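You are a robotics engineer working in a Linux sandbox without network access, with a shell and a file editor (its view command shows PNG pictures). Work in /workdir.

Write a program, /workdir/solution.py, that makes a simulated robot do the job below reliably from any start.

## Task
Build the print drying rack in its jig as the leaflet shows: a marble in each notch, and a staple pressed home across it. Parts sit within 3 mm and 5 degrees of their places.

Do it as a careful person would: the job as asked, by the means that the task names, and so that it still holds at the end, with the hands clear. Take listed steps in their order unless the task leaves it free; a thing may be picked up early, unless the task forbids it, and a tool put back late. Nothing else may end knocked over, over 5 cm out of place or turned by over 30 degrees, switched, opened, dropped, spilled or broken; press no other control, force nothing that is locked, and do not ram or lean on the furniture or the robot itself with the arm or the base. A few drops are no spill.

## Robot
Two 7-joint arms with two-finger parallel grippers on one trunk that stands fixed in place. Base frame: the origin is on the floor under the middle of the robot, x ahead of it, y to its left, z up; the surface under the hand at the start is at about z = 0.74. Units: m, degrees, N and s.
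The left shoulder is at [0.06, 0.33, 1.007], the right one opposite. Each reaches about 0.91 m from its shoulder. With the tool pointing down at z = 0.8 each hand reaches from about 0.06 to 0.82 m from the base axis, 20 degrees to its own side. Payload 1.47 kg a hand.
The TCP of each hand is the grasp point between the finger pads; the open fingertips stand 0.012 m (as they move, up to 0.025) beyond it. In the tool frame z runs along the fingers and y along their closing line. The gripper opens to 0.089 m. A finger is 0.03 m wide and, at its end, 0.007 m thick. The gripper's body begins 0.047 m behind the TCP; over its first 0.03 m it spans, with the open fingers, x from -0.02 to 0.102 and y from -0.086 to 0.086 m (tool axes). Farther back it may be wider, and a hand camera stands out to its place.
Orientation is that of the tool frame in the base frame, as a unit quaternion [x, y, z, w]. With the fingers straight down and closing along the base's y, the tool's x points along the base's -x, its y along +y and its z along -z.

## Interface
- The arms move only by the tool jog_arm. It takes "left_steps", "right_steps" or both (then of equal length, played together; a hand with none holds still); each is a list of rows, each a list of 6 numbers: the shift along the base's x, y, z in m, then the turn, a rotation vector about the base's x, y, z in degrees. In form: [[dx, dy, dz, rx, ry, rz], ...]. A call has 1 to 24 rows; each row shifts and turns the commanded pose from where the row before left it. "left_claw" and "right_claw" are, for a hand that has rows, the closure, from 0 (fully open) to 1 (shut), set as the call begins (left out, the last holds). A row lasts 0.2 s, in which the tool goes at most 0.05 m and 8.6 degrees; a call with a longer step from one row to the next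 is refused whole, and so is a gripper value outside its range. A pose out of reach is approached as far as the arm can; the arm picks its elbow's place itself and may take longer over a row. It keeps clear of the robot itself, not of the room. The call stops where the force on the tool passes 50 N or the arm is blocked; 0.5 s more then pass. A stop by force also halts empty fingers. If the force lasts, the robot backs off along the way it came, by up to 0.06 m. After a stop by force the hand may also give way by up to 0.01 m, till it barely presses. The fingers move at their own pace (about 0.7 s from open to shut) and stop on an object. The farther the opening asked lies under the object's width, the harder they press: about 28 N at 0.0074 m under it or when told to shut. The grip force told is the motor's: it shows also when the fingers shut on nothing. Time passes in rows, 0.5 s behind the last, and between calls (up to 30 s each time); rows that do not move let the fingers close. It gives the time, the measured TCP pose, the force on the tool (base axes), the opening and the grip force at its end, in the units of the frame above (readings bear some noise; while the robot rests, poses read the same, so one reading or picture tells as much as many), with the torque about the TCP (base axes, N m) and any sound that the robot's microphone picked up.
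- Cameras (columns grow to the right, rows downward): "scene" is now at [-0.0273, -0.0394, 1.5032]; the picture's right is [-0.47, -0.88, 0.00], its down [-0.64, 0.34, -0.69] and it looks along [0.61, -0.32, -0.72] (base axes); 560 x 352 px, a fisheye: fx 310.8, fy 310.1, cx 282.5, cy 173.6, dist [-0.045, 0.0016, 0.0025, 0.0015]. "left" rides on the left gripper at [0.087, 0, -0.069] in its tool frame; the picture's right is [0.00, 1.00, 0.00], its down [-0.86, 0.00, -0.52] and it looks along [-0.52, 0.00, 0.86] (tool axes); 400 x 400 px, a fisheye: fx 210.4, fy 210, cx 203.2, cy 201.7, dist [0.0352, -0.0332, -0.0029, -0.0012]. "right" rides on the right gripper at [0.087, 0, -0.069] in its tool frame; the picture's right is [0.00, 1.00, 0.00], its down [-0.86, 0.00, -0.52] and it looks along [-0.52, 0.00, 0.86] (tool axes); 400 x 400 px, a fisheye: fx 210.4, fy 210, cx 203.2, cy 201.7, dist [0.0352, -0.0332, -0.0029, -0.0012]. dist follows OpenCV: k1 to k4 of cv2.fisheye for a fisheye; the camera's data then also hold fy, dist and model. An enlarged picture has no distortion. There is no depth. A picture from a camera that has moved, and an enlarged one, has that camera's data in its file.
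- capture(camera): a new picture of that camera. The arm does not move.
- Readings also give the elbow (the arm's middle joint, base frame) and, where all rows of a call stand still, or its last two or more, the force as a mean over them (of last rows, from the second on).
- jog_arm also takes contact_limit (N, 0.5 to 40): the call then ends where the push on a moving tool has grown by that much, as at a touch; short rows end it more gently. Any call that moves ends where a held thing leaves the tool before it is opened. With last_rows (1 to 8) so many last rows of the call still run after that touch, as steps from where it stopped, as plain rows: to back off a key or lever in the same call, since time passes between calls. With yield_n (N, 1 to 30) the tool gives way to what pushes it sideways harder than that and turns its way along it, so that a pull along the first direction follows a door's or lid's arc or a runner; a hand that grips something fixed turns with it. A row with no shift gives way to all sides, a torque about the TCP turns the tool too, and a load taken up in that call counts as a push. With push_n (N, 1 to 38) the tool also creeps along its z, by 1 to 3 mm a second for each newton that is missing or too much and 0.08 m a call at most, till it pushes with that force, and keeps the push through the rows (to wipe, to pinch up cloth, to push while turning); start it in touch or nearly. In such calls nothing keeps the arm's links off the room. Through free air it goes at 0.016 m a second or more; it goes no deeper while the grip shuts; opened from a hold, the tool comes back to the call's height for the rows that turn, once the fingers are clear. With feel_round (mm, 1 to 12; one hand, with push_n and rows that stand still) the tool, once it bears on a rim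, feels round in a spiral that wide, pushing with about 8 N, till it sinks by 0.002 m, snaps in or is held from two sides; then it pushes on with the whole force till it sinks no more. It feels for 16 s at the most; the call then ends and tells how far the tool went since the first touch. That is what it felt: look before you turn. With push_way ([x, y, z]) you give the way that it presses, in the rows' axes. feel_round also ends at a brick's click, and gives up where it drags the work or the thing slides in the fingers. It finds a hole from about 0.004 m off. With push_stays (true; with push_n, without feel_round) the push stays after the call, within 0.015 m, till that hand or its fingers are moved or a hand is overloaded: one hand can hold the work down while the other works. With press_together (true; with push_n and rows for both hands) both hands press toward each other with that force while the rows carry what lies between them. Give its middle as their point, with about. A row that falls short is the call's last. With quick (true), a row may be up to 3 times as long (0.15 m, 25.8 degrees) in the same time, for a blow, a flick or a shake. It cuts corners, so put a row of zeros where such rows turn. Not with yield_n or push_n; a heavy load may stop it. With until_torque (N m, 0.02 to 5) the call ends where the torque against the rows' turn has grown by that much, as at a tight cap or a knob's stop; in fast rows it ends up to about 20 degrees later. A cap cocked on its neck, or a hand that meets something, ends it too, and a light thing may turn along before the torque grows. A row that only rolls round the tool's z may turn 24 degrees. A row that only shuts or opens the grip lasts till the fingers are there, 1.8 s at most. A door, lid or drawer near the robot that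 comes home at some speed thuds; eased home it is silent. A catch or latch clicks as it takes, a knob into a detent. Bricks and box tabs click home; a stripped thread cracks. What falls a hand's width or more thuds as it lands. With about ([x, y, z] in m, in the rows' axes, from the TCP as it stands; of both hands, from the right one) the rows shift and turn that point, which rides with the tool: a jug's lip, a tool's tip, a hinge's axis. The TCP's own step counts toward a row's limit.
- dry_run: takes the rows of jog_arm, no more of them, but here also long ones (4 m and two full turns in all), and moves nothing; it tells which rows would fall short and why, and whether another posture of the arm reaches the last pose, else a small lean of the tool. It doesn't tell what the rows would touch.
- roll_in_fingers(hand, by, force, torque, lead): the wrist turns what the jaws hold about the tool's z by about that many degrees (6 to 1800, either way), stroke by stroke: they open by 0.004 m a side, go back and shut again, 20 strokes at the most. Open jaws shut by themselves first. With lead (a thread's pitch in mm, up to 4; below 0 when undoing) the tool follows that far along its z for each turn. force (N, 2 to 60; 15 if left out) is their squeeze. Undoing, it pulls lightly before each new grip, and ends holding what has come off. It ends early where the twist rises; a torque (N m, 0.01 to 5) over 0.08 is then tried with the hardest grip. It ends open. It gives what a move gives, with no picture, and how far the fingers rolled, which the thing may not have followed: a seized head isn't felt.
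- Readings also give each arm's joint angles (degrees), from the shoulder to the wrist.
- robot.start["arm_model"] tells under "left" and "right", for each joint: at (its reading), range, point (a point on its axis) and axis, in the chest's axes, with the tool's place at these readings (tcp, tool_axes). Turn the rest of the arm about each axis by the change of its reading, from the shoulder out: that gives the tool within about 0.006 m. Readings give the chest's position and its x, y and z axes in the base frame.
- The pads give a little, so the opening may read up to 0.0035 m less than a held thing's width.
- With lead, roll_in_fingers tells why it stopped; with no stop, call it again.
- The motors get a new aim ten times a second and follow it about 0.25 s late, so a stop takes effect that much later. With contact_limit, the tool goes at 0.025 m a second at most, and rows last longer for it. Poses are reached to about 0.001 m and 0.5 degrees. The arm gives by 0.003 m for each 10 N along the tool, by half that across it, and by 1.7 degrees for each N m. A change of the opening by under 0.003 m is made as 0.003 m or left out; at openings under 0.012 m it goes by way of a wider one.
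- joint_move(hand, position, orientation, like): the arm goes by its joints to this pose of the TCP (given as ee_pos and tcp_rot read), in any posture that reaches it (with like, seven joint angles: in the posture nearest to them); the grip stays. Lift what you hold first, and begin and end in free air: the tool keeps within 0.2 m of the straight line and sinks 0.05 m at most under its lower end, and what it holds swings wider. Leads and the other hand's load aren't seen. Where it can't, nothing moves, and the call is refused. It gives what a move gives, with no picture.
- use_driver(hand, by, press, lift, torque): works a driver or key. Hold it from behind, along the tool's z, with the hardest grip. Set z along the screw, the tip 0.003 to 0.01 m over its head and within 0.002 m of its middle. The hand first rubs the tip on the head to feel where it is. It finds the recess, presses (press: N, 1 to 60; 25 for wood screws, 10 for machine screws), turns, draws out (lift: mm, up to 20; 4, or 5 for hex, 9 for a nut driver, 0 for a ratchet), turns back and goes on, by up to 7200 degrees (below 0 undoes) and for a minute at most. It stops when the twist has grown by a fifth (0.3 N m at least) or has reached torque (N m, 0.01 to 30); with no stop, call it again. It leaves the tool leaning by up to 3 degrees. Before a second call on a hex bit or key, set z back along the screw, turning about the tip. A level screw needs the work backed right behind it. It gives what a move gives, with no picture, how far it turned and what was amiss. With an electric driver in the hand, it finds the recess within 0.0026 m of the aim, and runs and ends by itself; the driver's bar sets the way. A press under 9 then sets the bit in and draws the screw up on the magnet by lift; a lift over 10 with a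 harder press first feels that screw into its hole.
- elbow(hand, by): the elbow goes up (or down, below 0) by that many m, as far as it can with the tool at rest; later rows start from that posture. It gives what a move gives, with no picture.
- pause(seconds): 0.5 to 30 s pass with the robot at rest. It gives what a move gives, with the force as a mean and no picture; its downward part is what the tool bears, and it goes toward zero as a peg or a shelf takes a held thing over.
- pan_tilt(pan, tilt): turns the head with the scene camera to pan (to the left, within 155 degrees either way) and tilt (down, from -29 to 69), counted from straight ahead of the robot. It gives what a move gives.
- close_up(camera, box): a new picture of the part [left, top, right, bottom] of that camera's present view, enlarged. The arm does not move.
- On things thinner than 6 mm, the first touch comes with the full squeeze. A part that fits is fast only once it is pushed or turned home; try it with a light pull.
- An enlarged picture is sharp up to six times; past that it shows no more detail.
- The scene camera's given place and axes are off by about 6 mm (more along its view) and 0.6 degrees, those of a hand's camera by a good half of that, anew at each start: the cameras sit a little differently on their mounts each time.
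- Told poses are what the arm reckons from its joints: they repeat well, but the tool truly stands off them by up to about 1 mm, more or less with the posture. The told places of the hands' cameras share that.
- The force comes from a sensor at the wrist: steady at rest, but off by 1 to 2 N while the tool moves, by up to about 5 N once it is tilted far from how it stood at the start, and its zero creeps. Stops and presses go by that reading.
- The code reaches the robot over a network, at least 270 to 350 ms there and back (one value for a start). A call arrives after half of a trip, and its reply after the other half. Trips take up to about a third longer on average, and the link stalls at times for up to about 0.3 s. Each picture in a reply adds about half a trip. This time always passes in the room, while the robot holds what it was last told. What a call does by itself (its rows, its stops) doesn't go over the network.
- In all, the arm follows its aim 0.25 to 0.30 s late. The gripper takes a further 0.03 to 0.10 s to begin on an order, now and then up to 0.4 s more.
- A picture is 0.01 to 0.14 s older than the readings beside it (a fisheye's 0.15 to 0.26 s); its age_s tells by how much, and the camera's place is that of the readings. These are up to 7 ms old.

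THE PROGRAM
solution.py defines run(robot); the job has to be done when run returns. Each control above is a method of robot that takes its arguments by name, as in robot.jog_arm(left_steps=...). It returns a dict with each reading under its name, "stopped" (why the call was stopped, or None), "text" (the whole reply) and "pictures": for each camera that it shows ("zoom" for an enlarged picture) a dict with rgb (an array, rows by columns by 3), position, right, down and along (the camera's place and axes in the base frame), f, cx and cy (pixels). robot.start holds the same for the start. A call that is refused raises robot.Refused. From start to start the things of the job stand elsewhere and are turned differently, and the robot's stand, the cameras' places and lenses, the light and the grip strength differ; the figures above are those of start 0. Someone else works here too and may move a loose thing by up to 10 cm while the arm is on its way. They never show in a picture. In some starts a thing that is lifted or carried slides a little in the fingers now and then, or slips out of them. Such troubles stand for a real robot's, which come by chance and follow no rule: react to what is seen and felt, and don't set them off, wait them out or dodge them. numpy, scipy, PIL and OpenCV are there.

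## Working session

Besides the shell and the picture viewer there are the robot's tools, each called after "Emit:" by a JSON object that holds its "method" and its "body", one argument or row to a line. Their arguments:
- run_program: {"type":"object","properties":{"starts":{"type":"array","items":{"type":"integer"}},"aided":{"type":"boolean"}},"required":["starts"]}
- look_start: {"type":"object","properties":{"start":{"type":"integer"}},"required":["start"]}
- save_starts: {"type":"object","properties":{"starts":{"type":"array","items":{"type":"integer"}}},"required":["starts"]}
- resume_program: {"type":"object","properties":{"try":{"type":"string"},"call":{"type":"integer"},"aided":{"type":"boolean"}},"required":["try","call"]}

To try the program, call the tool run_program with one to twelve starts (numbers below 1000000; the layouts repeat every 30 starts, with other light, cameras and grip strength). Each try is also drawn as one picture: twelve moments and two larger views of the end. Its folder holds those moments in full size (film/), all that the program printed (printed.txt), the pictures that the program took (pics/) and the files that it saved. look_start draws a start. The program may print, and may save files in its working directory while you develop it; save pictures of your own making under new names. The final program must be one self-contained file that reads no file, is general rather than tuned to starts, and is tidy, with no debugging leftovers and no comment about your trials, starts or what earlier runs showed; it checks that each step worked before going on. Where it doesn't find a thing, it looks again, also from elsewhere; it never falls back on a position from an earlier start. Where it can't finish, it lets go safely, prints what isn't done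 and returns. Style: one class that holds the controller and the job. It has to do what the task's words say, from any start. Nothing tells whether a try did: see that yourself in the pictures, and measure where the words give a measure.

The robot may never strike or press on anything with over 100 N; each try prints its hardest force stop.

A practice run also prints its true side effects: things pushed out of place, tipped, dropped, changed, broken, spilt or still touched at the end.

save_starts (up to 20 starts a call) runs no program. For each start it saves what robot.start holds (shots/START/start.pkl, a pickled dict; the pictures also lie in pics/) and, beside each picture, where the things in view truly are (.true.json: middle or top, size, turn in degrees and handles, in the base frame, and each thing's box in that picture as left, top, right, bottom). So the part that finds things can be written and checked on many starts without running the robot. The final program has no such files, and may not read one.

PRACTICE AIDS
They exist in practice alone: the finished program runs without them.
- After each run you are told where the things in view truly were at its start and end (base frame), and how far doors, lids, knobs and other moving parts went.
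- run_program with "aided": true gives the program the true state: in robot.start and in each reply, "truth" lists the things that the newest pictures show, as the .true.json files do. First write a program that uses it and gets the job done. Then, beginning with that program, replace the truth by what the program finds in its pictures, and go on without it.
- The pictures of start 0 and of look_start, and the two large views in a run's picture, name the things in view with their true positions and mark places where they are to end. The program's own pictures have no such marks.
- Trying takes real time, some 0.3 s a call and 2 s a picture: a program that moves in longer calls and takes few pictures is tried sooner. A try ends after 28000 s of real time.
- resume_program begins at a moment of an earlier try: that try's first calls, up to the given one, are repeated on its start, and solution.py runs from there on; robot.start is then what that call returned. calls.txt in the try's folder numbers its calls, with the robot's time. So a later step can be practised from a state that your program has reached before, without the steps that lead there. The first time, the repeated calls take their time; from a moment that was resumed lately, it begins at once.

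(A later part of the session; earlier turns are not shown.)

View /workdir/runs/044_start390/film.png

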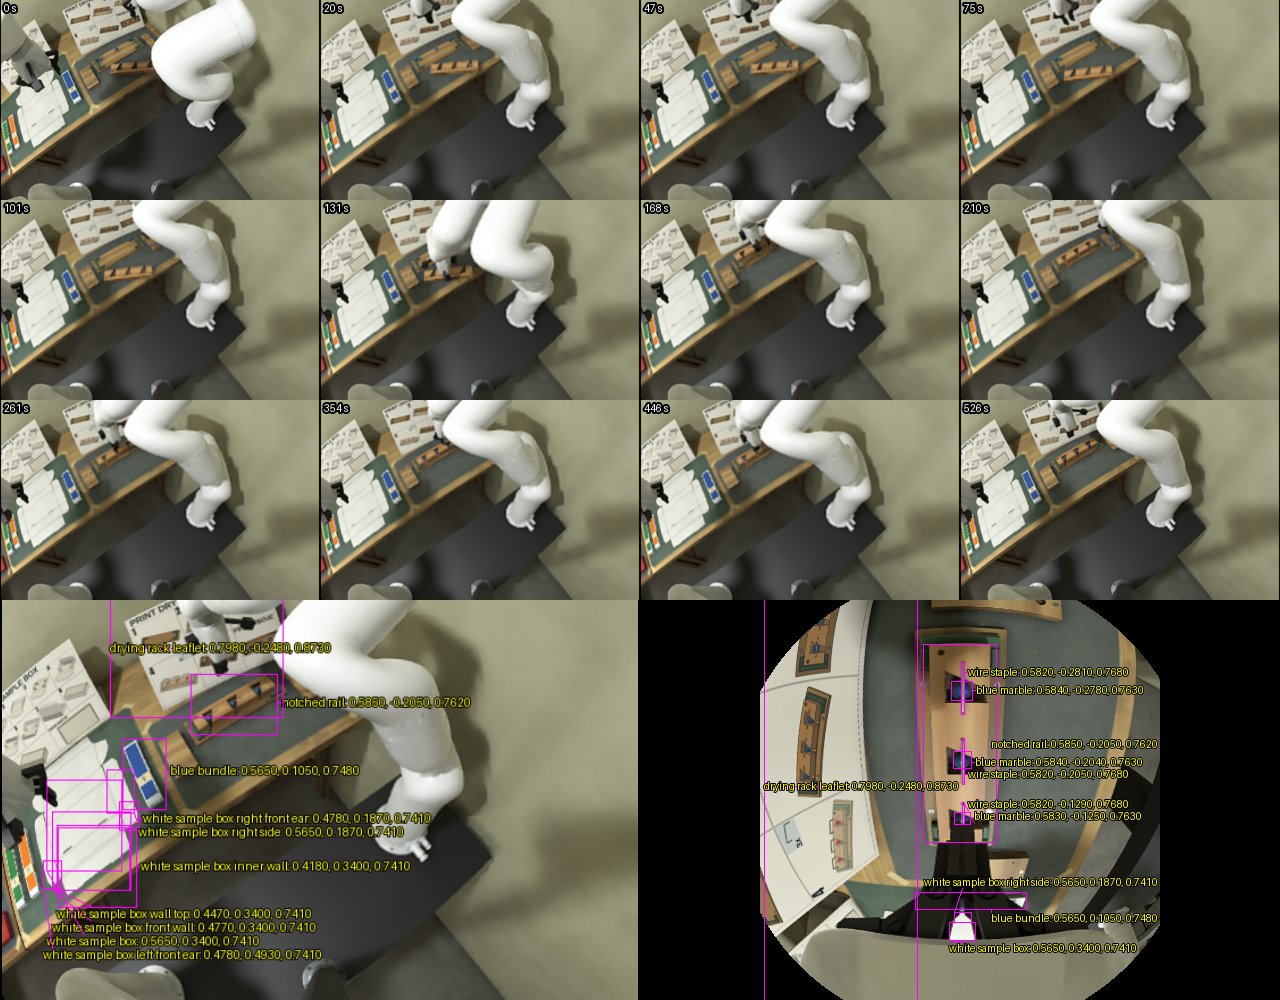

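Emit:
{"method": "run_program", "body": {
  "starts": [400,401,402,403,404,405,406,407,408,409]
}}

```text
start 400: the program ran to its end; ended at 612 s after 284 calls; force stops 0; side effects: none; picture: runs/045_start400/film.png
truly, at the start (base frame, m): notched rail middle [0.318, -0.203, 0.753], turned -77.0 degrees; blue marble middle [0.431, -0.393, 0.764], turned 149.0 degrees; blue marble middle [0.51, -0.161, 0.75], turned 89.0 degrees; blue marble middle [0.508, -0.424, 0.75], turned -156.0 degrees; wire staple middle [0.35, -0.005, 0.757], turned -90.0 degrees; wire staple middle [0.395, -0.005, 0.757], turned -90.0 degrees; wire staple middle [0.44, -0.005, 0.757], turned -90.0 degrees; blue bundle middle [0.415, 0.105, 0.748], turned 0.0 degrees; white sample box right side middle [0.415, 0.187, 0.741], turned to 0.0 degrees (shut 90.0, open 0.0); white sample box right back ear middle [0.503, 0.187, 0.741], turned to 0.0 degrees (shut 90.0, open 0.0); white sample box right front ear middle [0.328, 0.187, 0.741], turned to -0.0 degrees (shut 90.0, open 0.0); drying rack leaflet middle [0.667, -0.215, 0.873], turned -83.0 degrees; white sample box right lid wing middle [0.59, 0.199, 0.741], turned to 0.0 degrees (shut 90.0, open 0.0); white sample box middle [0.415, 0.34, 0.741], turned -90.0 degrees; white sample box back wall middle [0.504, 0.34, 0.741], turned to -0.0 degrees (shut 90.0, open 0.0); white sample box lid middle [0.587, 0.34, 0.741], turned to -0.0 degrees (shut 90.0, open 0.0)
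truly, at the end (base frame, m): notched rail middle [0.435, -0.206, 0.762], turned -90.0 degrees; blue marble middle [0.432, -0.278, 0.763], turned -151.0 degrees; blue marble middle [0.433, -0.126, 0.763], turned 179.0 degrees; blue marble middle [0.433, -0.202, 0.763], turned 24.0 degrees; wire staple middle [0.432, -0.282, 0.768], turned -90.0 degrees; wire staple middle [0.432, -0.206, 0.768], turned -90.0 degrees; wire staple middle [0.432, -0.13, 0.768], turned -90.0 degrees; drying rack leaflet middle [0.667, -0.215, 0.873], turned -83.0 degrees; white sample box middle [0.415, 0.34, 0.741], turned -90.0 degrees; white sample box front wall middle [0.327, 0.34, 0.741], turned to -0.0 degrees (shut 90.0, open 0.0); white sample box right side middle [0.415, 0.187, 0.741], turned to 0.0 degrees (shut 90.0, open 0.0); white sample box right front ear middle [0.328, 0.187, 0.741], turned to -0.0 degrees (shut 90.0, open 0.0); white sample box wall top middle [0.297, 0.34, 0.741], turned to -0.0 degrees (shut 90.0, open 0.0); white sample box inner wall middle [0.268, 0.34, 0.741], turned to -0.0 degrees (shut 90.0, open 0.0); blue bundle middle [0.415, 0.105, 0.748], turned 0.0 degrees; white sample box back wall middle [0.504, 0.34, 0.741], turned to -0.0 degrees (shut 90.0, open 0.0)
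truly, parts that move: white sample box right side turns from 90 (shut) to 0 (open) degrees: 0 at the start, 0 to 0 on the way, 0 at the end; white sample box right back ear turns from 90 (shut) to 0 (open) degrees: 0 at the start, 0 to 0 on the way, 0 at the end; white sample box right front ear turns from 90 (shut) to 0 (open) degrees: -0 at the start, -0 to -0 on the way, -0 at the end; white sample box right lid wing turns from 90 (shut) to 0 (open) degrees: 0 at the start, 0 to 0 on the way, 0 at the end; white sample box back wall turns from 90 (shut) to 0 (open) degrees: -0 at the start, -0 to -0 on the way, -0 at the end; white sample box lid turns from 90 (shut) to 0 (open) degrees: -0 at the start, -0 to -0 on the way, -0 at the end; white sample box front wall turns from 90 (shut) to 0 (open) degrees: -0 at the start, -0 to -0 on the way, -0 at the end; white sample box wall top turns from 90 (shut) to 0 (open) degrees: -0 at the start, -0 to -0 on the way, -0 at the end

start 401: the program ran to its end; ended at 558 s after 267 calls; force stops 0; side effects: none; picture: runs/045_start401/film.png
truly, at the start (base frame, m): notched rail middle [0.39, -0.239, 0.753], turned -70.0 degrees; blue marble middle [0.52, -0.314, 0.759], turned 41.0 degrees; blue marble middle [0.527, -0.1, 0.759], turned -51.0 degrees; blue marble middle [0.61, -0.214, 0.75], turned -46.0 degrees; wire staple middle [0.45, -0.005, 0.757], turned -90.0 degrees; wire staple middle [0.495, -0.005, 0.757], turned -90.0 degrees; wire staple middle [0.54, -0.005, 0.757], turned -90.0 degrees; blue bundle middle [0.515, 0.105, 0.748], turned 0.0 degrees; white sample box right side middle [0.515, 0.187, 0.741], turned to 0.0 degrees (shut 90.0, open 0.0); white sample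 box right back ear middle [0.603, 0.187, 0.741], turned to 0.0 degrees (shut 90.0, open 0.0); white sample box right front ear middle [0.428, 0.187, 0.741], turned to -0.0 degrees (shut 90.0, open 0.0); white sample box right lid wing middle [0.69, 0.199, 0.741], turned to 0.0 degrees (shut 90.0, open 0.0); white sample box middle [0.515, 0.34, 0.741], turned -90.0 degrees; white sample box back wall middle [0.604, 0.34, 0.741], turned to -0.0 degrees (shut 90.0, open 0.0); drying rack leaflet middle [0.779, -0.123, 0.873], turned -92.0 degrees; white sample box front wall middle [0.427, 0.34, 0.741], turned to -0.0 degrees (shut 90.0, open 0.0)
truly, at the end (base frame, m): notched rail middle [0.534, -0.205, 0.762], turned -90.0 degrees; blue marble middle [0.533, -0.203, 0.763], turned -131.0 degrees; blue marble middle [0.533, -0.279, 0.763], turned -66.0 degrees; blue marble middle [0.533, -0.126, 0.763], turned 44.0 degrees; wire staple middle [0.531, -0.281, 0.768], turned -90.0 degrees; wire staple middle [0.531, -0.205, 0.768], turned -90.0 degrees; wire staple middle [0.531, -0.129, 0.768], turned -90.0 degrees; drying rack leaflet middle [0.779, -0.123, 0.873], turned -92.0 degrees; white sample box inner wall middle [0.368, 0.34, 0.741], turned to -0.0 degrees (shut 90.0, open 0.0); white sample box wall top middle [0.397, 0.34, 0.741], turned to -0.0 degrees (shut 90.0, open 0.0); white sample box front wall middle [0.427, 0.34, 0.741], turned to -0.0 degrees (shut 90.0, open 0.0); white sample box right front ear middle [0.428, 0.187, 0.741], turned to -0.0 degrees (shut 90.0, open 0.0); blue bundle middle [0.515, 0.105, 0.748], turned 0.0 degrees; white sample box middle [0.515, 0.34, 0.741], turned -90.0 degrees; white sample box right side middle [0.515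, 0.187, 0.741], turned to 0.0 degrees (shut 90.0, open 0.0); white sample box left front ear middle [0.428, 0.493, 0.741], turned to -0.0 degrees (shut 90.0, open 0.0)
truly, parts that move: white sample box right side turns from 90 (shut) to 0 (open) degrees: 0 at the start, 0 to 0 on the way, 0 at the end; white sample box right back ear turns from 90 (shut) to 0 (open) degrees: 0 at the start, 0 to 0 on the way, 0 at the end; white sample box right front ear turns from 90 (shut) to 0 (open) degrees: -0 at the start, -0 to -0 on the way, -0 at the end; white sample box right lid wing turns from 90 (shut) to 0 (open) degrees: 0 at the start, 0 to 0 on the way, 0 at the end; white sample box back wall turns from 90 (shut) to 0 (open) degrees: -0 at the start, -0 to -0 on the way, -0 at the end; white sample box front wall turns from 90 (shut) to 0 (open) degrees: -0 at the start, -0 to -0 on the way, -0 at the end; white sample box inner wall turns from 90 (shut) to 0 (open) degrees: -0 at the start, -0 to -0 on the way, -0 at the end; white sample box wall top turns from 90 (shut) to 0 (open) degrees: -0 at the start, -0 to -0 on the way, -0 at the end

start 402: the program ran to its end; ended at 394 s after 192 calls; force stops 0; side effects: none; picture: runs/045_start402/film.png
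truly, at the start (base frame, m): notched rail middle [0.312, -0.181, 0.753], turned -100.0 degrees; blue marble middle [0.304, -0.39, 0.75], turned -66.0 degrees; blue marble middle [0.56, -0.119, 0.75], turned 95.0 degrees; blue marble middle [0.526, -0.383, 0.75], turned -63.0 degrees; wire staple middle [0.35, -0.005, 0.757], turned -90.0 degrees; wire staple middle [0.395, -0.005, 0.757], turned -90.0 degrees; wire staple middle [0.44, -0.005, 0.757], turned -90.0 degrees; blue bundle middle [0.415, 0.105, 0.748], turned 0.0 degrees; drying rack leaflet middle [0.69, -0.24, 0.873], turned -81.0 degrees; white sample box right back ear middle [0.503, 0.187, 0.741], turned to 0.0 degrees (shut 90.0, open 0.0); white sample box right side middle [0.415, 0.187, 0.741], turned to 0.0 degrees (shut 90.0, open 0.0); white sample box right front ear middle [0.328, 0.187, 0.741], turned to -0.0 degrees (shut 90.0, open 0.0); white sample box right lid wing middle [0.59, 0.199, 0.741], turned to 0.0 degrees (shut 90.0, open 0.0); white sample box back wall middle [0.504, 0.34, 0.741], turned to -0.0 degrees (shut 90.0, open 0.0); white sample box middle [0.415, 0.34, 0.741], turned -90.0 degrees; white sample box lid middle [0.587, 0.34, 0.741], turned to -0.0 degrees (shut 90.0, open 0.0)
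truly, at the end (base frame, m): notched rail middle [0.434, -0.205, 0.762], turned -90.0 degrees; blue marble middle [0.432, -0.203, 0.763], turned 24.0 degrees; blue marble middle [0.432, -0.127, 0.763], turned 170.0 degrees; blue marble middle [0.432, -0.278, 0.763], turned -18.0 degrees; wire staple middle [0.431, -0.281, 0.768], turned -90.0 degrees; wire staple middle [0.431, -0.205, 0.768], turned -90.0 degrees; wire staple middle [0.431, -0.129, 0.768], turned -91.0 degrees; drying rack leaflet middle [0.69, -0.24, 0.873], turned -81.0 degrees; white sample box middle [0.415, 0.34, 0.741], turned -90.0 degrees; white sample box front wall middle [0.327, 0.34, 0.741], turned to -0.0 degrees (shut 90.0, open 0.0); white sample box right side middle [0.415, 0.187, 0.741], turned to 0.0 degrees (shut 90.0, open 0.0); white sample box right front ear middle [0.328, 0.187, 0.741], turned to -0.0 degrees (shut 90.0, open 0.0); white sample box wall top middle [0.297, 0.34, 0.741], turned to -0.0 degrees (shut 90.0, open 0.0); white sample box inner wall middle [0.268, 0.34, 0.741], turned to -0.0 degrees (shut 90.0, open 0.0); blue bundle middle [0.415, 0.105, 0.748], turned 0.0 degrees; white sample box back wall middle [0.504, 0.34, 0.741], turned to -0.0 degrees (shut 90.0, open 0.0)
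truly, parts that move: white sample box right back ear turns from 90 (shut) to 0 (open) degrees: 0 at the start, 0 to 0 on the way, 0 at the end; white sample box right side turns from 90 (shut) to 0 (open) degrees: 0 at the start, 0 to 0 on the way, 0 at the end; white sample box right front ear turns from 90 (shut) to 0 (open) degrees: -0 at the start, -0 to -0 on the way, -0 at the end; white sample box right lid wing turns from 90 (shut) to 0 (open) degrees: 0 at the start, 0 to 0 on the way, 0 at the end; white sample box back wall turns from 90 (shut) to 0 (open) degrees: -0 at the start, -0 to -0 on the way, -0 at the end; white sample box lid turns from 90 (shut) to 0 (open) degrees: -0 at the start, -0 to -0 on the way, -0 at the end; white sample box front wall turns from 90 (shut) to 0 (open) degrees: -0 at the start, -0 to -0 on the way, -0 at the end; white sample box wall top turns from 90 (shut) to 0 (open) degrees: -0 at the start, -0 to -0 on the way, -0 at the end

start 403: the program ran to its end; ended at 477 s after 226 calls; force stops 0; side effects: none; picture: runs/045_start403/film.png
truly, at the start (base frame, m): notched rail middle [0.366, -0.233, 0.753], turned -89.0 degrees; blue marble middle [0.575, -0.479, 0.75], turned -140.0 degrees; blue marble middle [0.523, -0.164, 0.759], turned 7.0 degrees; blue marble middle [0.517, -0.283, 0.759], turned 128.0 degrees; wire staple middle [0.45, -0.005, 0.757], turned -90.0 degrees; wire staple middle [0.495, -0.005, 0.757], turned -90.0 degrees; wire staple middle [0.54, -0.005, 0.757], turned -90.0 degrees; blue bundle middle [0.515, 0.105, 0.748], turned 0.0 degrees; white sample box right front ear middle [0.428, 0.187, 0.741], turned to -0.0 degrees (shut 90.0, open 0.0);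 white sample box right side middle [0.515, 0.187, 0.741], turned to 0.0 degrees (shut 90.0, open 0.0); white sample box right back ear middle [0.603, 0.187, 0.741], turned to 0.0 degrees (shut 90.0, open 0.0); white sample box front wall middle [0.427, 0.34, 0.741], turned to -0.0 degrees (shut 90.0, open 0.0); white sample box wall top middle [0.397, 0.34, 0.741], turned to -0.0 degrees (shut 90.0, open 0.0); white sample box middle [0.515, 0.34, 0.741], turned -90.0 degrees; white sample box inner wall middle [0.368, 0.34, 0.741], turned to -0.0 degrees (shut 90.0, open 0.0); white sample box right lid wing middle [0.689, 0.199, 0.741], turned to 0.0 degrees (shut 90.0, open 0.0)
truly, at the end (base frame, m): notched rail middle [0.534, -0.205, 0.762], turned -90.0 degrees; blue marble middle [0.533, -0.126, 0.763], turned 38.0 degrees; blue marble middle [0.532, -0.279, 0.763], turned 19.0 degrees; blue marble middle [0.533, -0.203, 0.763], turned 137.0 degrees; wire staple middle [0.532, -0.281, 0.768], turned -90.0 degrees; wire staple middle [0.531, -0.205, 0.768], turned -90.0 degrees; wire staple middle [0.531, -0.129, 0.768], turned -90.0 degrees; drying rack leaflet middle [0.768, -0.228, 0.873], turned -94.0 degrees; white sample box inner wall middle [0.368, 0.34, 0.741], turned to -0.0 degrees (shut 90.0, open 0.0); white sample box wall top middle [0.397, 0.34, 0.741], turned to -0.0 degrees (shut 90.0, open 0.0); white sample box front wall middle [0.427, 0.34, 0.741], turned to -0.0 degrees (shut 90.0, open 0.0); white sample box right front ear middle [0.428, 0.187, 0.741], turned to -0.0 degrees (shut 90.0, open 0.0); blue bundle middle [0.515, 0.105, 0.748], turned 0.0 degrees; white sample box middle [0.515, 0.34, 0.741], turned -90.0 degrees; white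 sample box right side middle [0.515, 0.187, 0.741], turned to 0.0 degrees (shut 90.0, open 0.0); white sample box left front ear middle [0.428, 0.493, 0.741], turned to -0.0 degrees (shut 90.0, open 0.0)
truly, parts that move: white sample box right front ear turns from 90 (shut) to 0 (open) degrees: -0 at the start, -0 to -0 on the way, -0 at the end; white sample box right side turns from 90 (shut) to 0 (open) degrees: 0 at the start, 0 to 0 on the way, 0 at the end; white sample box right back ear turns from 90 (shut) to 0 (open) degrees: 0 at the start, 0 to 0 on the way, 0 at the end; white sample box front wall turns from 90 (shut) to 0 (open) degrees: -0 at the start, -0 to -0 on the way, -0 at the end; white sample box wall top turns from 90 (shut) to 0 (open) degrees: -0 at the start, -0 to -0 on the way, -0 at the end; white sample box inner wall turns from 90 (shut) to 0 (open) degrees: -0 at the start, -0 to -0 on the way, -0 at the end; white sample box right lid wing turns from 90 (shut) to 0 (open) degrees: 0 at the start, 0 to 0 on the way, 0 at the end; white sample box left front ear turns from 90 (shut) to 0 (open) degrees: -0 at the start, -0 to -0 on the way, -0 at the end

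start 404: the program ran to its end; ended at 421 s after 196 calls; force stops 0; side effects: none; picture: runs/045_start404/film.png
truly, at the start (base frame, m): notched rail middle [0.543, -0.213, 0.753], turned -93.0 degrees; blue marble middle [0.664, -0.462, 0.75], turned -146.0 degrees; blue marble middle [0.746, -0.316, 0.75], turned 152.0 degrees; blue marble middle [0.571, -0.454, 0.75], turned 120.0 degrees; wire staple middle [0.55, -0.005, 0.757], turned -90.0 degrees; wire staple middle [0.595, -0.005, 0.757], turned -90.0 degrees; white sample box right front ear middle [0.528, 0.187, 0.741], turned to -0.0 degrees (shut 90.0, open 0.0); blue bundle middle [0.615, 0.105, 0.748], turned 0.0 degrees; white sample box right side middle [0.615, 0.187, 0.741], turned to 0.0 degrees (shut 90.0, open 0.0); white sample box inner wall middle [0.468, 0.34, 0.741], turned to -0.0 degrees (shut 90.0, open 0.0); white sample box wall top middle [0.497, 0.34, 0.741], turned to -0.0 degrees (shut 90.0, open 0.0)
truly, at the end (base frame, m): notched rail middle [0.634, -0.204, 0.762], turned -90.0 degrees; blue marble middle [0.632, -0.277, 0.763], turned 33.0 degrees; blue marble middle [0.634, -0.125, 0.763], turned -119.0 degrees; blue marble middle [0.633, -0.201, 0.763], turned -59.0 degrees; wire staple middle [0.631, -0.28, 0.768], turned -90.0 degrees; wire staple middle [0.631, -0.204, 0.768], turned -90.0 degrees; wire staple middle [0.631, -0.128, 0.768], turned -90.0 degrees; drying rack leaflet middle [0.853, -0.126, 0.873], turned -88.0 degrees; white sample box inner wall middle [0.468, 0.34, 0.741], turned to -0.0 degrees (shut 90.0, open 0.0); blue bundle middle [0.615, 0.105, 0.748], turned 0.0 degrees; white sample box wall top middle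 [0.497, 0.34, 0.741], turned to -0.0 degrees (shut 90.0, open 0.0); white sample box front wall middle [0.527, 0.34, 0.741], turned to -0.0 degrees (shut 90.0, open 0.0); white sample box right front ear middle [0.528, 0.187, 0.741], turned to -0.0 degrees (shut 90.0, open 0.0); white sample box middle [0.615, 0.34, 0.741], turned -90.0 degrees; white sample box right side middle [0.615, 0.187, 0.741], turned to 0.0 degrees (shut 90.0, open 0.0); white sample box left front ear middle [0.528, 0.493, 0.741], turned to -0.0 degrees (shut 90.0, open 0.0)
truly, parts that move: white sample box right front ear turns from 90 (shut) to 0 (open) degrees: -0 at the start, -0 to -0 on the way, -0 at the end; white sample box right side turns from 90 (shut) to 0 (open) degrees: 0 at the start, 0 to 0 on the way, 0 at the end; white sample box inner wall turns from 90 (shut) to 0 (open) degrees: -0 at the start, -0 to -0 on the way, -0 at the end; white sample box wall top turns from 90 (shut) to 0 (open) degrees: -0 at the start, -0 to -0 on the way, -0 at the end; white sample box front wall turns from 90 (shut) to 0 (open) degrees: -0 at the start, -0 to -0 on the way, -0 at the end; white sample box left front ear turns from 90 (shut) to 0 (open) degrees: -0 at the start, -0 to -0 on the way, -0 at the end; white sample box right back ear turns from 90 (shut) to 0 (open) degrees: 0 at the start, 0 to 0 on the way, 0 at the end; white sample box right lid wing turns from 90 (shut) to 0 (open) degrees: 0 at the start, 0 to 0 on the way, 0 at the end

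start 405: the program ran to its end; ended at 512 s after 241 calls; force stops 0; side effects: none; picture: runs/045_start405/film.png
truly, at the start (base frame, m): notched rail middle [0.489, -0.215, 0.753], turned 93.0 degrees; blue marble middle [0.639, -0.163, 0.759], turned 139.0 degrees; blue marble middle [0.622, -0.218, 0.759], turned -69.0 degrees; blue marble middle [0.713, -0.355, 0.75], turned -40.0 degrees; wire staple middle [0.55, -0.005, 0.757], turned -90.0 degrees; blue bundle middle [0.615, 0.105, 0.748], turned 0.0 degrees; white sample box right front ear middle [0.528, 0.187, 0.741], turned to -0.0 degrees (shut 90.0, open 0.0); white sample box right side middle [0.615, 0.187, 0.741], turned to 0.0 degrees (shut 90.0, open 0.0); white sample box right back ear middle [0.703, 0.187, 0.741], turned to 0.0 degrees (shut 90.0, open 0.0); white sample box inner wall middle [0.468, 0.34, 0.741], turned to -0.0 degrees (shut 90.0, open 0.0); white sample box wall top middle [0.497, 0.34, 0.741], turned to -0.0 degrees (shut 90.0, open 0.0); white sample box front wall middle [0.527, 0.34, 0.741], turned to -0.0 degrees (shut 90.0, open 0.0); white sample box middle [0.615, 0.34, 0.741], turned -90.0 degrees; white sample box right lid wing middle [0.789, 0.199, 0.741], turned to 0.0 degrees (shut 90.0, open 0.0)
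truly, at the end (base frame, m): notched rail middle [0.635, -0.205, 0.762], turned -90.0 degrees; blue marble middle [0.633, -0.203, 0.763], turned 133.0 degrees; blue marble middle [0.633, -0.278, 0.763], turned -65.0 degrees; blue marble middle [0.633, -0.127, 0.763], turned -100.0 degrees; wire staple middle [0.632, -0.281, 0.768], turned -90.0 degrees; wire staple middle [0.632, -0.205, 0.768], turned -91.0 degrees; wire staple middle [0.632, -0.129, 0.768], turned -90.0 degrees; drying rack leaflet middle [0.883, -0.135, 0.873], turned -91.0 degrees; white sample box inner wall middle [0.468, 0.34, 0.741], turned to -0.0 degrees (shut 90.0, open 0.0); white sample box wall top middle [0.497, 0.34, 0.741], turned to -0.0 degrees (shut 90.0, open 0.0); blue bundle middle [0.615, 0.105, 0.748], turned 0.0 degrees; white sample box front wall middle [0.527, 0.34, 0.741], turned to -0.0 degrees (shut 90.0, open 0.0); white sample box right front ear middle [0.528, 0.187, 0.741], turned to -0.0 degrees (shut 90.0, open 0.0); white sample box middle [0.615, 0.34, 0.741], turned -90.0 degrees; white sample box right side middle [0.615, 0.187, 0.741], turned to 0.0 degrees (shut 90.0, open 0.0); white sample box left front ear middle [0.528, 0.493, 0.741], turned to -0.0 degrees (shut 90.0, open 0.0)
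truly, parts that move: white sample box right front ear turns from 90 (shut) to 0 (open) degrees: -0 at the start, -0 to -0 on the way, -0 at the end; white sample box right side turns from 90 (shut) to 0 (open) degrees: 0 at the start, 0 to 0 on the way, 0 at the end; white sample box right back ear turns from 90 (shut) to 0 (open) degrees: 0 at the start, 0 to 0 on the way, 0 at the end; white sample box inner wall turns from 90 (shut) to 0 (open) degrees: -0 at the start, -0 to -0 on the way, -0 at the end; white sample box wall top turns from 90 (shut) to 0 (open) degrees: -0 at the start, -0 to -0 on the way, -0 at the end; white sample box front wall turns from 90 (shut) to 0 (open) degrees: -0 at the start, -0 to -0 on the way, -0 at the end; white sample box right lid wing turns from 90 (shut) to 0 (open) degrees: 0 at the start, 0 to 0 on the way, 0 at the end; white sample box left front ear turns from 90 (shut) to 0 (open) degrees: -0 at the start, -0 to -0 on the way, -0 at the end

start 406: the program ran to its end; ended at 409 s after 194 calls; force stops 0; side effects: none; picture: runs/045_start406/film.png
truly, at the start (base frame, m): notched rail middle [0.431, -0.186, 0.753], turned -102.0 degrees; blue marble middle [0.598, -0.236, 0.75], turned -179.0 degrees; blue marble middle [0.335, -0.322, 0.75], turned -74.0 degrees; blue marble middle [0.517, -0.362, 0.75], turned -72.0 degrees; wire staple middle [0.45, -0.005, 0.757], turned -90.0 degrees; wire staple middle [0.495, -0.005, 0.757], turned -90.0 degrees; wire staple middle [0.54, -0.005, 0.757], turned -90.0 degrees; blue bundle middle [0.515, 0.105, 0.748], turned 0.0 degrees; white sample box right front ear middle [0.428, 0.187, 0.741], turned to -0.0 degrees (shut 90.0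, open 0.0); white sample box right side middle [0.515, 0.187, 0.741], turned to 0.0 degrees (shut 90.0, open 0.0); white sample box right back ear middle [0.603, 0.187, 0.741], turned to 0.0 degrees (shut 90.0, open 0.0); white sample box front wall middle [0.427, 0.34, 0.741], turned to -0.0 degrees (shut 90.0, open 0.0); drying rack leaflet middle [0.766, -0.18, 0.873], turned -79.0 degrees; white sample box wall top middle [0.397, 0.34, 0.741], turned to -0.0 degrees (shut 90.0, open 0.0); white sample box middle [0.515, 0.34, 0.741], turned -90.0 degrees; white sample box right lid wing middle [0.69, 0.199, 0.741], turned to 0.0 degrees (shut 90.0, open 0.0)
truly, at the end (base frame, m): notched rail middle [0.535, -0.205, 0.762], turned -90.0 degrees; blue marble middle [0.533, -0.203, 0.763], turned -89.0 degrees; blue marble middle [0.532, -0.278, 0.763], turned -74.0 degrees; blue marble middle [0.533, -0.127, 0.763], turned -69.0 degrees; wire staple middle [0.532, -0.281, 0.768], turned -90.0 degrees; wire staple middle [0.532, -0.205, 0.768], turned -90.0 degrees; wire staple middle [0.531, -0.129, 0.768], turned -90.0 degrees; drying rack leaflet middle [0.766, -0.18, 0.873], turned -79.0 degrees; white sample box inner wall middle [0.368, 0.34, 0.741], turned to -0.0 degrees (shut 90.0, open 0.0); white sample box wall top middle [0.397, 0.34, 0.741], turned to -0.0 degrees (shut 90.0, open 0.0); white sample box front wall middle [0.427, 0.34, 0.741], turned to -0.0 degrees (shut 90.0, open 0.0); white sample box right front ear middle [0.428, 0.187, 0.741], turned to -0.0 degrees (shut 90.0, open 0.0); blue bundle middle [0.515, 0.105, 0.748], turned 0.0 degrees; white sample box middle [0.515, 0.34, 0.741], turned -90.0 degrees; white sample box right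 side middle [0.515, 0.187, 0.741], turned to 0.0 degrees (shut 90.0, open 0.0); white sample box left front ear middle [0.428, 0.493, 0.741], turned to -0.0 degrees (shut 90.0, open 0.0)
truly, parts that move: white sample box right front ear turns from 90 (shut) to 0 (open) degrees: -0 at the start, -0 to -0 on the way, -0 at the end; white sample box right side turns from 90 (shut) to 0 (open) degrees: 0 at the start, 0 to 0 on the way, 0 at the end; white sample box right back ear turns from 90 (shut) to 0 (open) degrees: 0 at the start, 0 to 0 on the way, 0 at the end; white sample box front wall turns from 90 (shut) to 0 (open) degrees: -0 at the start, -0 to -0 on the way, -0 at the end; white sample box wall top turns from 90 (shut) to 0 (open) degrees: -0 at the start, -0 to -0 on the way, -0 at the end; white sample box right lid wing turns from 90 (shut) to 0 (open) degrees: 0 at the start, 0 to 0 on the way, 0 at the end; white sample box inner wall turns from 90 (shut) to 0 (open) degrees: -0 at the start, -0 to -0 on the way, -0 at the end; white sample box left front ear turns from 90 (shut) to 0 (open) degrees: -0 at the start, -0 to -0 on the way, -0 at the end

start 407: the program ran to its end; ended at 456 s after 211 calls; force stops 0; side effects: none; picture: runs/045_start407/film.png
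truly, at the start (base frame, m): notched rail middle [0.409, -0.301, 0.753], turned 85.0 degrees; blue marble middle [0.493, -0.281, 0.75], turned 66.0 degrees; blue marble middle [0.518, -0.195, 0.75], turned -94.0 degrees; blue marble middle [0.566, -0.289, 0.759], turned 98.0 degrees; wire staple middle [0.545, -0.055, 0.757], turned -90.0 degrees; wire staple middle [0.59, -0.055, 0.757], turned -90.0 degrees; blue bundle middle [0.565, 0.055, 0.748], turned 0.0 degrees; white sample box right front ear middle [0.478, 0.137, 0.741], turned to -0.0 degrees (shut 90.0, open 0.0); white sample box right side middle [0.565, 0.137, 0.741], turned to 0.0 degrees (shut 90.0, open 0.0); white sample box right back ear middle [0.653, 0.137, 0.741], turned to 0.0 degrees (shut 90.0, open 0.0); white sample box right lid wing middle [0.739, 0.149, 0.741], turned to 0.0 degrees (shut 90.0, open 0.0); white sample box front wall middle [0.477, 0.29, 0.741], turned to -0.0 degrees (shut 90.0, open 0.0); white sample box wall top middle [0.447, 0.29, 0.741], turned to -0.0 degrees (shut 90.0, open 0.0); white sample box inner wall middle [0.418, 0.29, 0.741], turned to -0.0 degrees (shut 90.0, open 0.0); white sample box middle [0.565, 0.29, 0.741], turned -90.0 degrees
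truly, at the end (base frame, m): notched rail middle [0.585, -0.255, 0.762], turned -90.0 degrees; blue marble middle [0.583, -0.253, 0.763], turned 66.0 degrees; blue marble middle [0.582, -0.177, 0.763], turned -4.0 degrees; blue marble middle [0.582, -0.329, 0.763], turned 99.0 degrees; wire staple middle [0.582, -0.331, 0.768], turned -90.0 degrees; wire staple middle [0.582, -0.255, 0.768], turned -90.0 degrees; wire staple middle [0.582, -0.179, 0.768], turned -90.0 degrees; drying rack leaflet middle [0.835, -0.263, 0.873], turned -92.0 degrees; white sample box inner wall middle [0.418, 0.29, 0.741], turned to -0.0 degrees (shut 90.0, open 0.0); white sample box wall top middle [0.447, 0.29, 0.741], turned to -0.0 degrees (shut 90.0, open 0.0); white sample box front wall middle [0.477, 0.29, 0.741], turned to -0.0 degrees (shut 90.0, open 0.0); blue bundle middle [0.565, 0.055, 0.748], turned 0.0 degrees; white sample box right front ear middle [0.478, 0.137, 0.741], turned to -0.0 degrees (shut 90.0, open 0.0); white sample box middle [0.565, 0.29, 0.741], turned -90.0 degrees; white sample box left front ear middle [0.478, 0.443, 0.741], turned to -0.0 degrees (shut 90.0, open 0.0); white sample box right side middle [0.565, 0.137, 0.741], turned to 0.0 degrees (shut 90.0, open 0.0)
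truly, parts that move: white sample box right front ear turns from 90 (shut) to 0 (open) degrees: -0 at the start, -0 to -0 on the way, -0 at the end; white sample box right side turns from 90 (shut) to 0 (open) degrees: 0 at the start, 0 to 0 on the way, 0 at the end; white sample box right back ear turns from 90 (shut) to 0 (open) degrees: 0 at the start, 0 to 0 on the way, 0 at the end; white sample box right lid wing turns from 90 (shut) to 0 (open) degrees: 0 at the start, 0 to 0 on the way, 0 at the end; white sample box front wall turns from 90 (shut) to 0 (open) degrees: -0 at the start, -0 to -0 on the way, -0 at the end; white sample box wall top turns from 90 (shut) to 0 (open) degrees: -0 at the start, -0 to -0 on the way, -0 at the end; white sample box inner wall turns from 90 (shut) to 0 (open) degrees: -0 at the start, -0 to -0 on the way, -0 at the end; white sample box left front ear turns from 90 (shut) to 0 (open) degrees: -0 at the start, -0 to -0 on the way, -0 at the end

start 408: the program ran to its end; ended at 410 s after 196 calls; force stops 0; side effects: none; picture: runs/045_start408/film.png
truly, at the start (base frame, m): notched rail middle [0.438, -0.183, 0.753], turned -80.0 degrees; blue marble middle [0.614, -0.121, 0.75], turned 91.0 degrees; blue marble middle [0.328, -0.177, 0.75], turned 1.0 degrees; blue marble middle [0.461, -0.324, 0.75], turned 22.0 degrees; wire staple middle [0.45, -0.005, 0.757], turned -90.0 degrees; wire staple middle [0.495, -0.005, 0.757], turned -90.0 degrees; wire staple middle [0.54, -0.005, 0.757], turned -90.0 degrees; blue bundle middle [0.515, 0.105, 0.748], turned 0.0 degrees; white sample box right side middle [0.515, 0.187, 0.741], turned to 0.0 degrees (shut 90.0, open 0.0);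 white sample box right back ear middle [0.603, 0.187, 0.741], turned to 0.0 degrees (shut 90.0, open 0.0); white sample box right front ear middle [0.428, 0.187, 0.741], turned to -0.0 degrees (shut 90.0, open 0.0); white sample box right lid wing middle [0.689, 0.199, 0.741], turned to 0.0 degrees (shut 90.0, open 0.0); white sample box middle [0.515, 0.34, 0.741], turned -90.0 degrees; white sample box back wall middle [0.603, 0.34, 0.741], turned to -0.0 degrees (shut 90.0, open 0.0); white sample box front wall middle [0.427, 0.34, 0.741], turned to -0.0 degrees (shut 90.0, open 0.0); drying rack leaflet middle [0.783, -0.133, 0.873], turned -101.0 degrees
truly, at the end (base frame, m): notched rail middle [0.535, -0.205, 0.762], turned -90.0 degrees; blue marble middle [0.534, -0.203, 0.763], turned 166.0 degrees; blue marble middle [0.533, -0.278, 0.763], turned 1.0 degrees; blue marble middle [0.533, -0.126, 0.763], turned 114.0 degrees; wire staple middle [0.532, -0.281, 0.768], turned -90.0 degrees; wire staple middle [0.532, -0.205, 0.768], turned -90.0 degrees; wire staple middle [0.532, -0.129, 0.768], turned -90.0 degrees; drying rack leaflet middle [0.783, -0.133, 0.873], turned -101.0 degrees; white sample box inner wall middle [0.368, 0.34, 0.741], turned to -0.0 degrees (shut 90.0, open 0.0); white sample box wall top middle [0.397, 0.34, 0.741], turned to -0.0 degrees (shut 90.0, open 0.0); white sample box front wall middle [0.427, 0.34, 0.741], turned to -0.0 degrees (shut 90.0, open 0.0); white sample box right front ear middle [0.428, 0.187, 0.741], turned to -0.0 degrees (shut 90.0, open 0.0); blue bundle middle [0.515, 0.105, 0.748], turned 0.0 degrees; white sample box middle [0.515, 0.34, 0.741], turned -90.0 degrees; white sample box right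 side middle [0.515, 0.187, 0.741], turned to 0.0 degrees (shut 90.0, open 0.0); white sample box left front ear middle [0.428, 0.493, 0.741], turned to -0.0 degrees (shut 90.0, open 0.0)
truly, parts that move: white sample box right side turns from 90 (shut) to 0 (open) degrees: 0 at the start, 0 to 0 on the way, 0 at the end; white sample box right back ear turns from 90 (shut) to 0 (open) degrees: 0 at the start, 0 to 0 on the way, 0 at the end; white sample box right front ear turns from 90 (shut) to 0 (open) degrees: -0 at the start, -0 to -0 on the way, -0 at the end; white sample box right lid wing turns from 90 (shut) to 0 (open) degrees: 0 at the start, 0 to 0 on the way, 0 at the end; white sample box back wall turns from 90 (shut) to 0 (open) degrees: -0 at the start, -0 to -0 on the way, -0 at the end; white sample box front wall turns from 90 (shut) to 0 (open) degrees: -0 at the start, -0 to -0 on the way, -0 at the end; white sample box inner wall turns from 90 (shut) to 0 (open) degrees: -0 at the start, -0 to -0 on the way, -0 at the end; white sample box wall top turns from 90 (shut) to 0 (open) degrees: -0 at the start, -0 to -0 on the way, -0 at the end

start 409: the program ran to its end; ended at 507 s after 254 calls; force stops 0; side effects: none; picture: runs/045_start409/film.png
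truly, at the start (base frame, m): notched rail middle [0.43, -0.332, 0.753], turned -94.0 degrees; blue marble middle [0.575, -0.27, 0.759], turned 158.0 degrees; blue marble middle [0.617, -0.24, 0.759], turned -138.0 degrees; blue marble middle [0.568, -0.308, 0.759], turned 180.0 degrees; wire staple middle [0.5, -0.055, 0.757], turned -90.0 degrees; wire staple middle [0.59, -0.055, 0.757], turned -90.0 degrees; white sample box right front ear middle [0.478, 0.137, 0.741], turned to -0.0 degrees (shut 90.0, open 0.0); blue bundle middle [0.565, 0.055, 0.748], turned 0.0 degrees; white sample box right side middle [0.565, 0.137, 0.741], turned to 0.0 degrees (shut 90.0, open 0.0); white sample box inner wall middle [0.418, 0.29, 0.741], turned to -0.0 degrees (shut 90.0, open 0.0); white sample box wall top middle [0.447, 0.29, 0.741], turned to -0.0 degrees (shut 90.0, open 0.0); white sample box front wall middle [0.477, 0.29, 0.741], turned to -0.0 degrees (shut 90.0, open 0.0); white sample box right back ear middle [0.653, 0.137, 0.741], turned to 0.0 degrees (shut 90.0, open 0.0); drying rack leaflet middle [0.843, -0.281, 0.873], turned -72.0 degrees
truly, at the end (base frame, m): notched rail middle [0.586, -0.255, 0.762], turned -90.0 degrees; blue marble middle [0.583, -0.175, 0.763], turned 168.0 degrees; blue marble middle [0.583, -0.328, 0.763], turned -138.0 degrees; blue marble middle [0.583, -0.252, 0.763], turned 178.0 degrees; wire staple middle [0.583, -0.331, 0.768], turned -90.0 degrees; wire staple middle [0.583, -0.255, 0.768], turned -90.0 degrees; wire staple middle [0.583, -0.179, 0.768], turned -90.0 degrees; drying rack leaflet middle [0.843, -0.281, 0.873], turned -72.0 degrees; white sample box inner wall middle [0.418, 0.29, 0.741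], turned to -0.0 degrees (shut 90.0, open 0.0); white sample box wall top middle [0.447, 0.29, 0.741], turned to -0.0 degrees (shut 90.0, open 0.0); white sample box front wall middle [0.477, 0.29, 0.741], turned to -0.0 degrees (shut 90.0, open 0.0); blue bundle middle [0.565, 0.055, 0.748], turned 0.0 degrees; white sample box right front ear middle [0.478, 0.137, 0.741], turned to -0.0 degrees (shut 90.0, open 0.0); white sample box middle [0.565, 0.29, 0.741], turned -90.0 degrees; white sample box left front ear middle [0.478, 0.443, 0.741], turned to -0.0 degrees (shut 90.0, open 0.0); white sample box right side middle [0.565, 0.137, 0.741], turned to 0.0 degrees (shut 90.0, open 0.0)
truly, parts that move: white sample box right front ear turns from 90 (shut) to 0 (open) degrees: -0 at the start, -0 to -0 on the way, -0 at the end; white sample box right side turns from 90 (shut) to 0 (open) degrees: 0 at the start, 0 to 0 on the way, 0 at the end; white sample box inner wall turns from 90 (shut) to 0 (open) degrees: -0 at the start, -0 to -0 on the way, -0 at the end; white sample box wall top turns from 90 (shut) to 0 (open) degrees: -0 at the start, -0 to -0 on the way, -0 at the end; white sample box front wall turns from 90 (shut) to 0 (open) degrees: -0 at the start, -0 to -0 on the way, -0 at the end; white sample box right back ear turns from 90 (shut) to 0 (open) degrees: 0 at the start, 0 to 0 on the way, 0 at the end; white sample box left front ear turns from 90 (shut) to 0 (open) degrees: -0 at the start, -0 to -0 on the way, -0 at the end; white sample box left side turns from 90 (shut) to 0 (open) degrees: 0 at the start, 0 to 0 on the way, 0 at the end
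```

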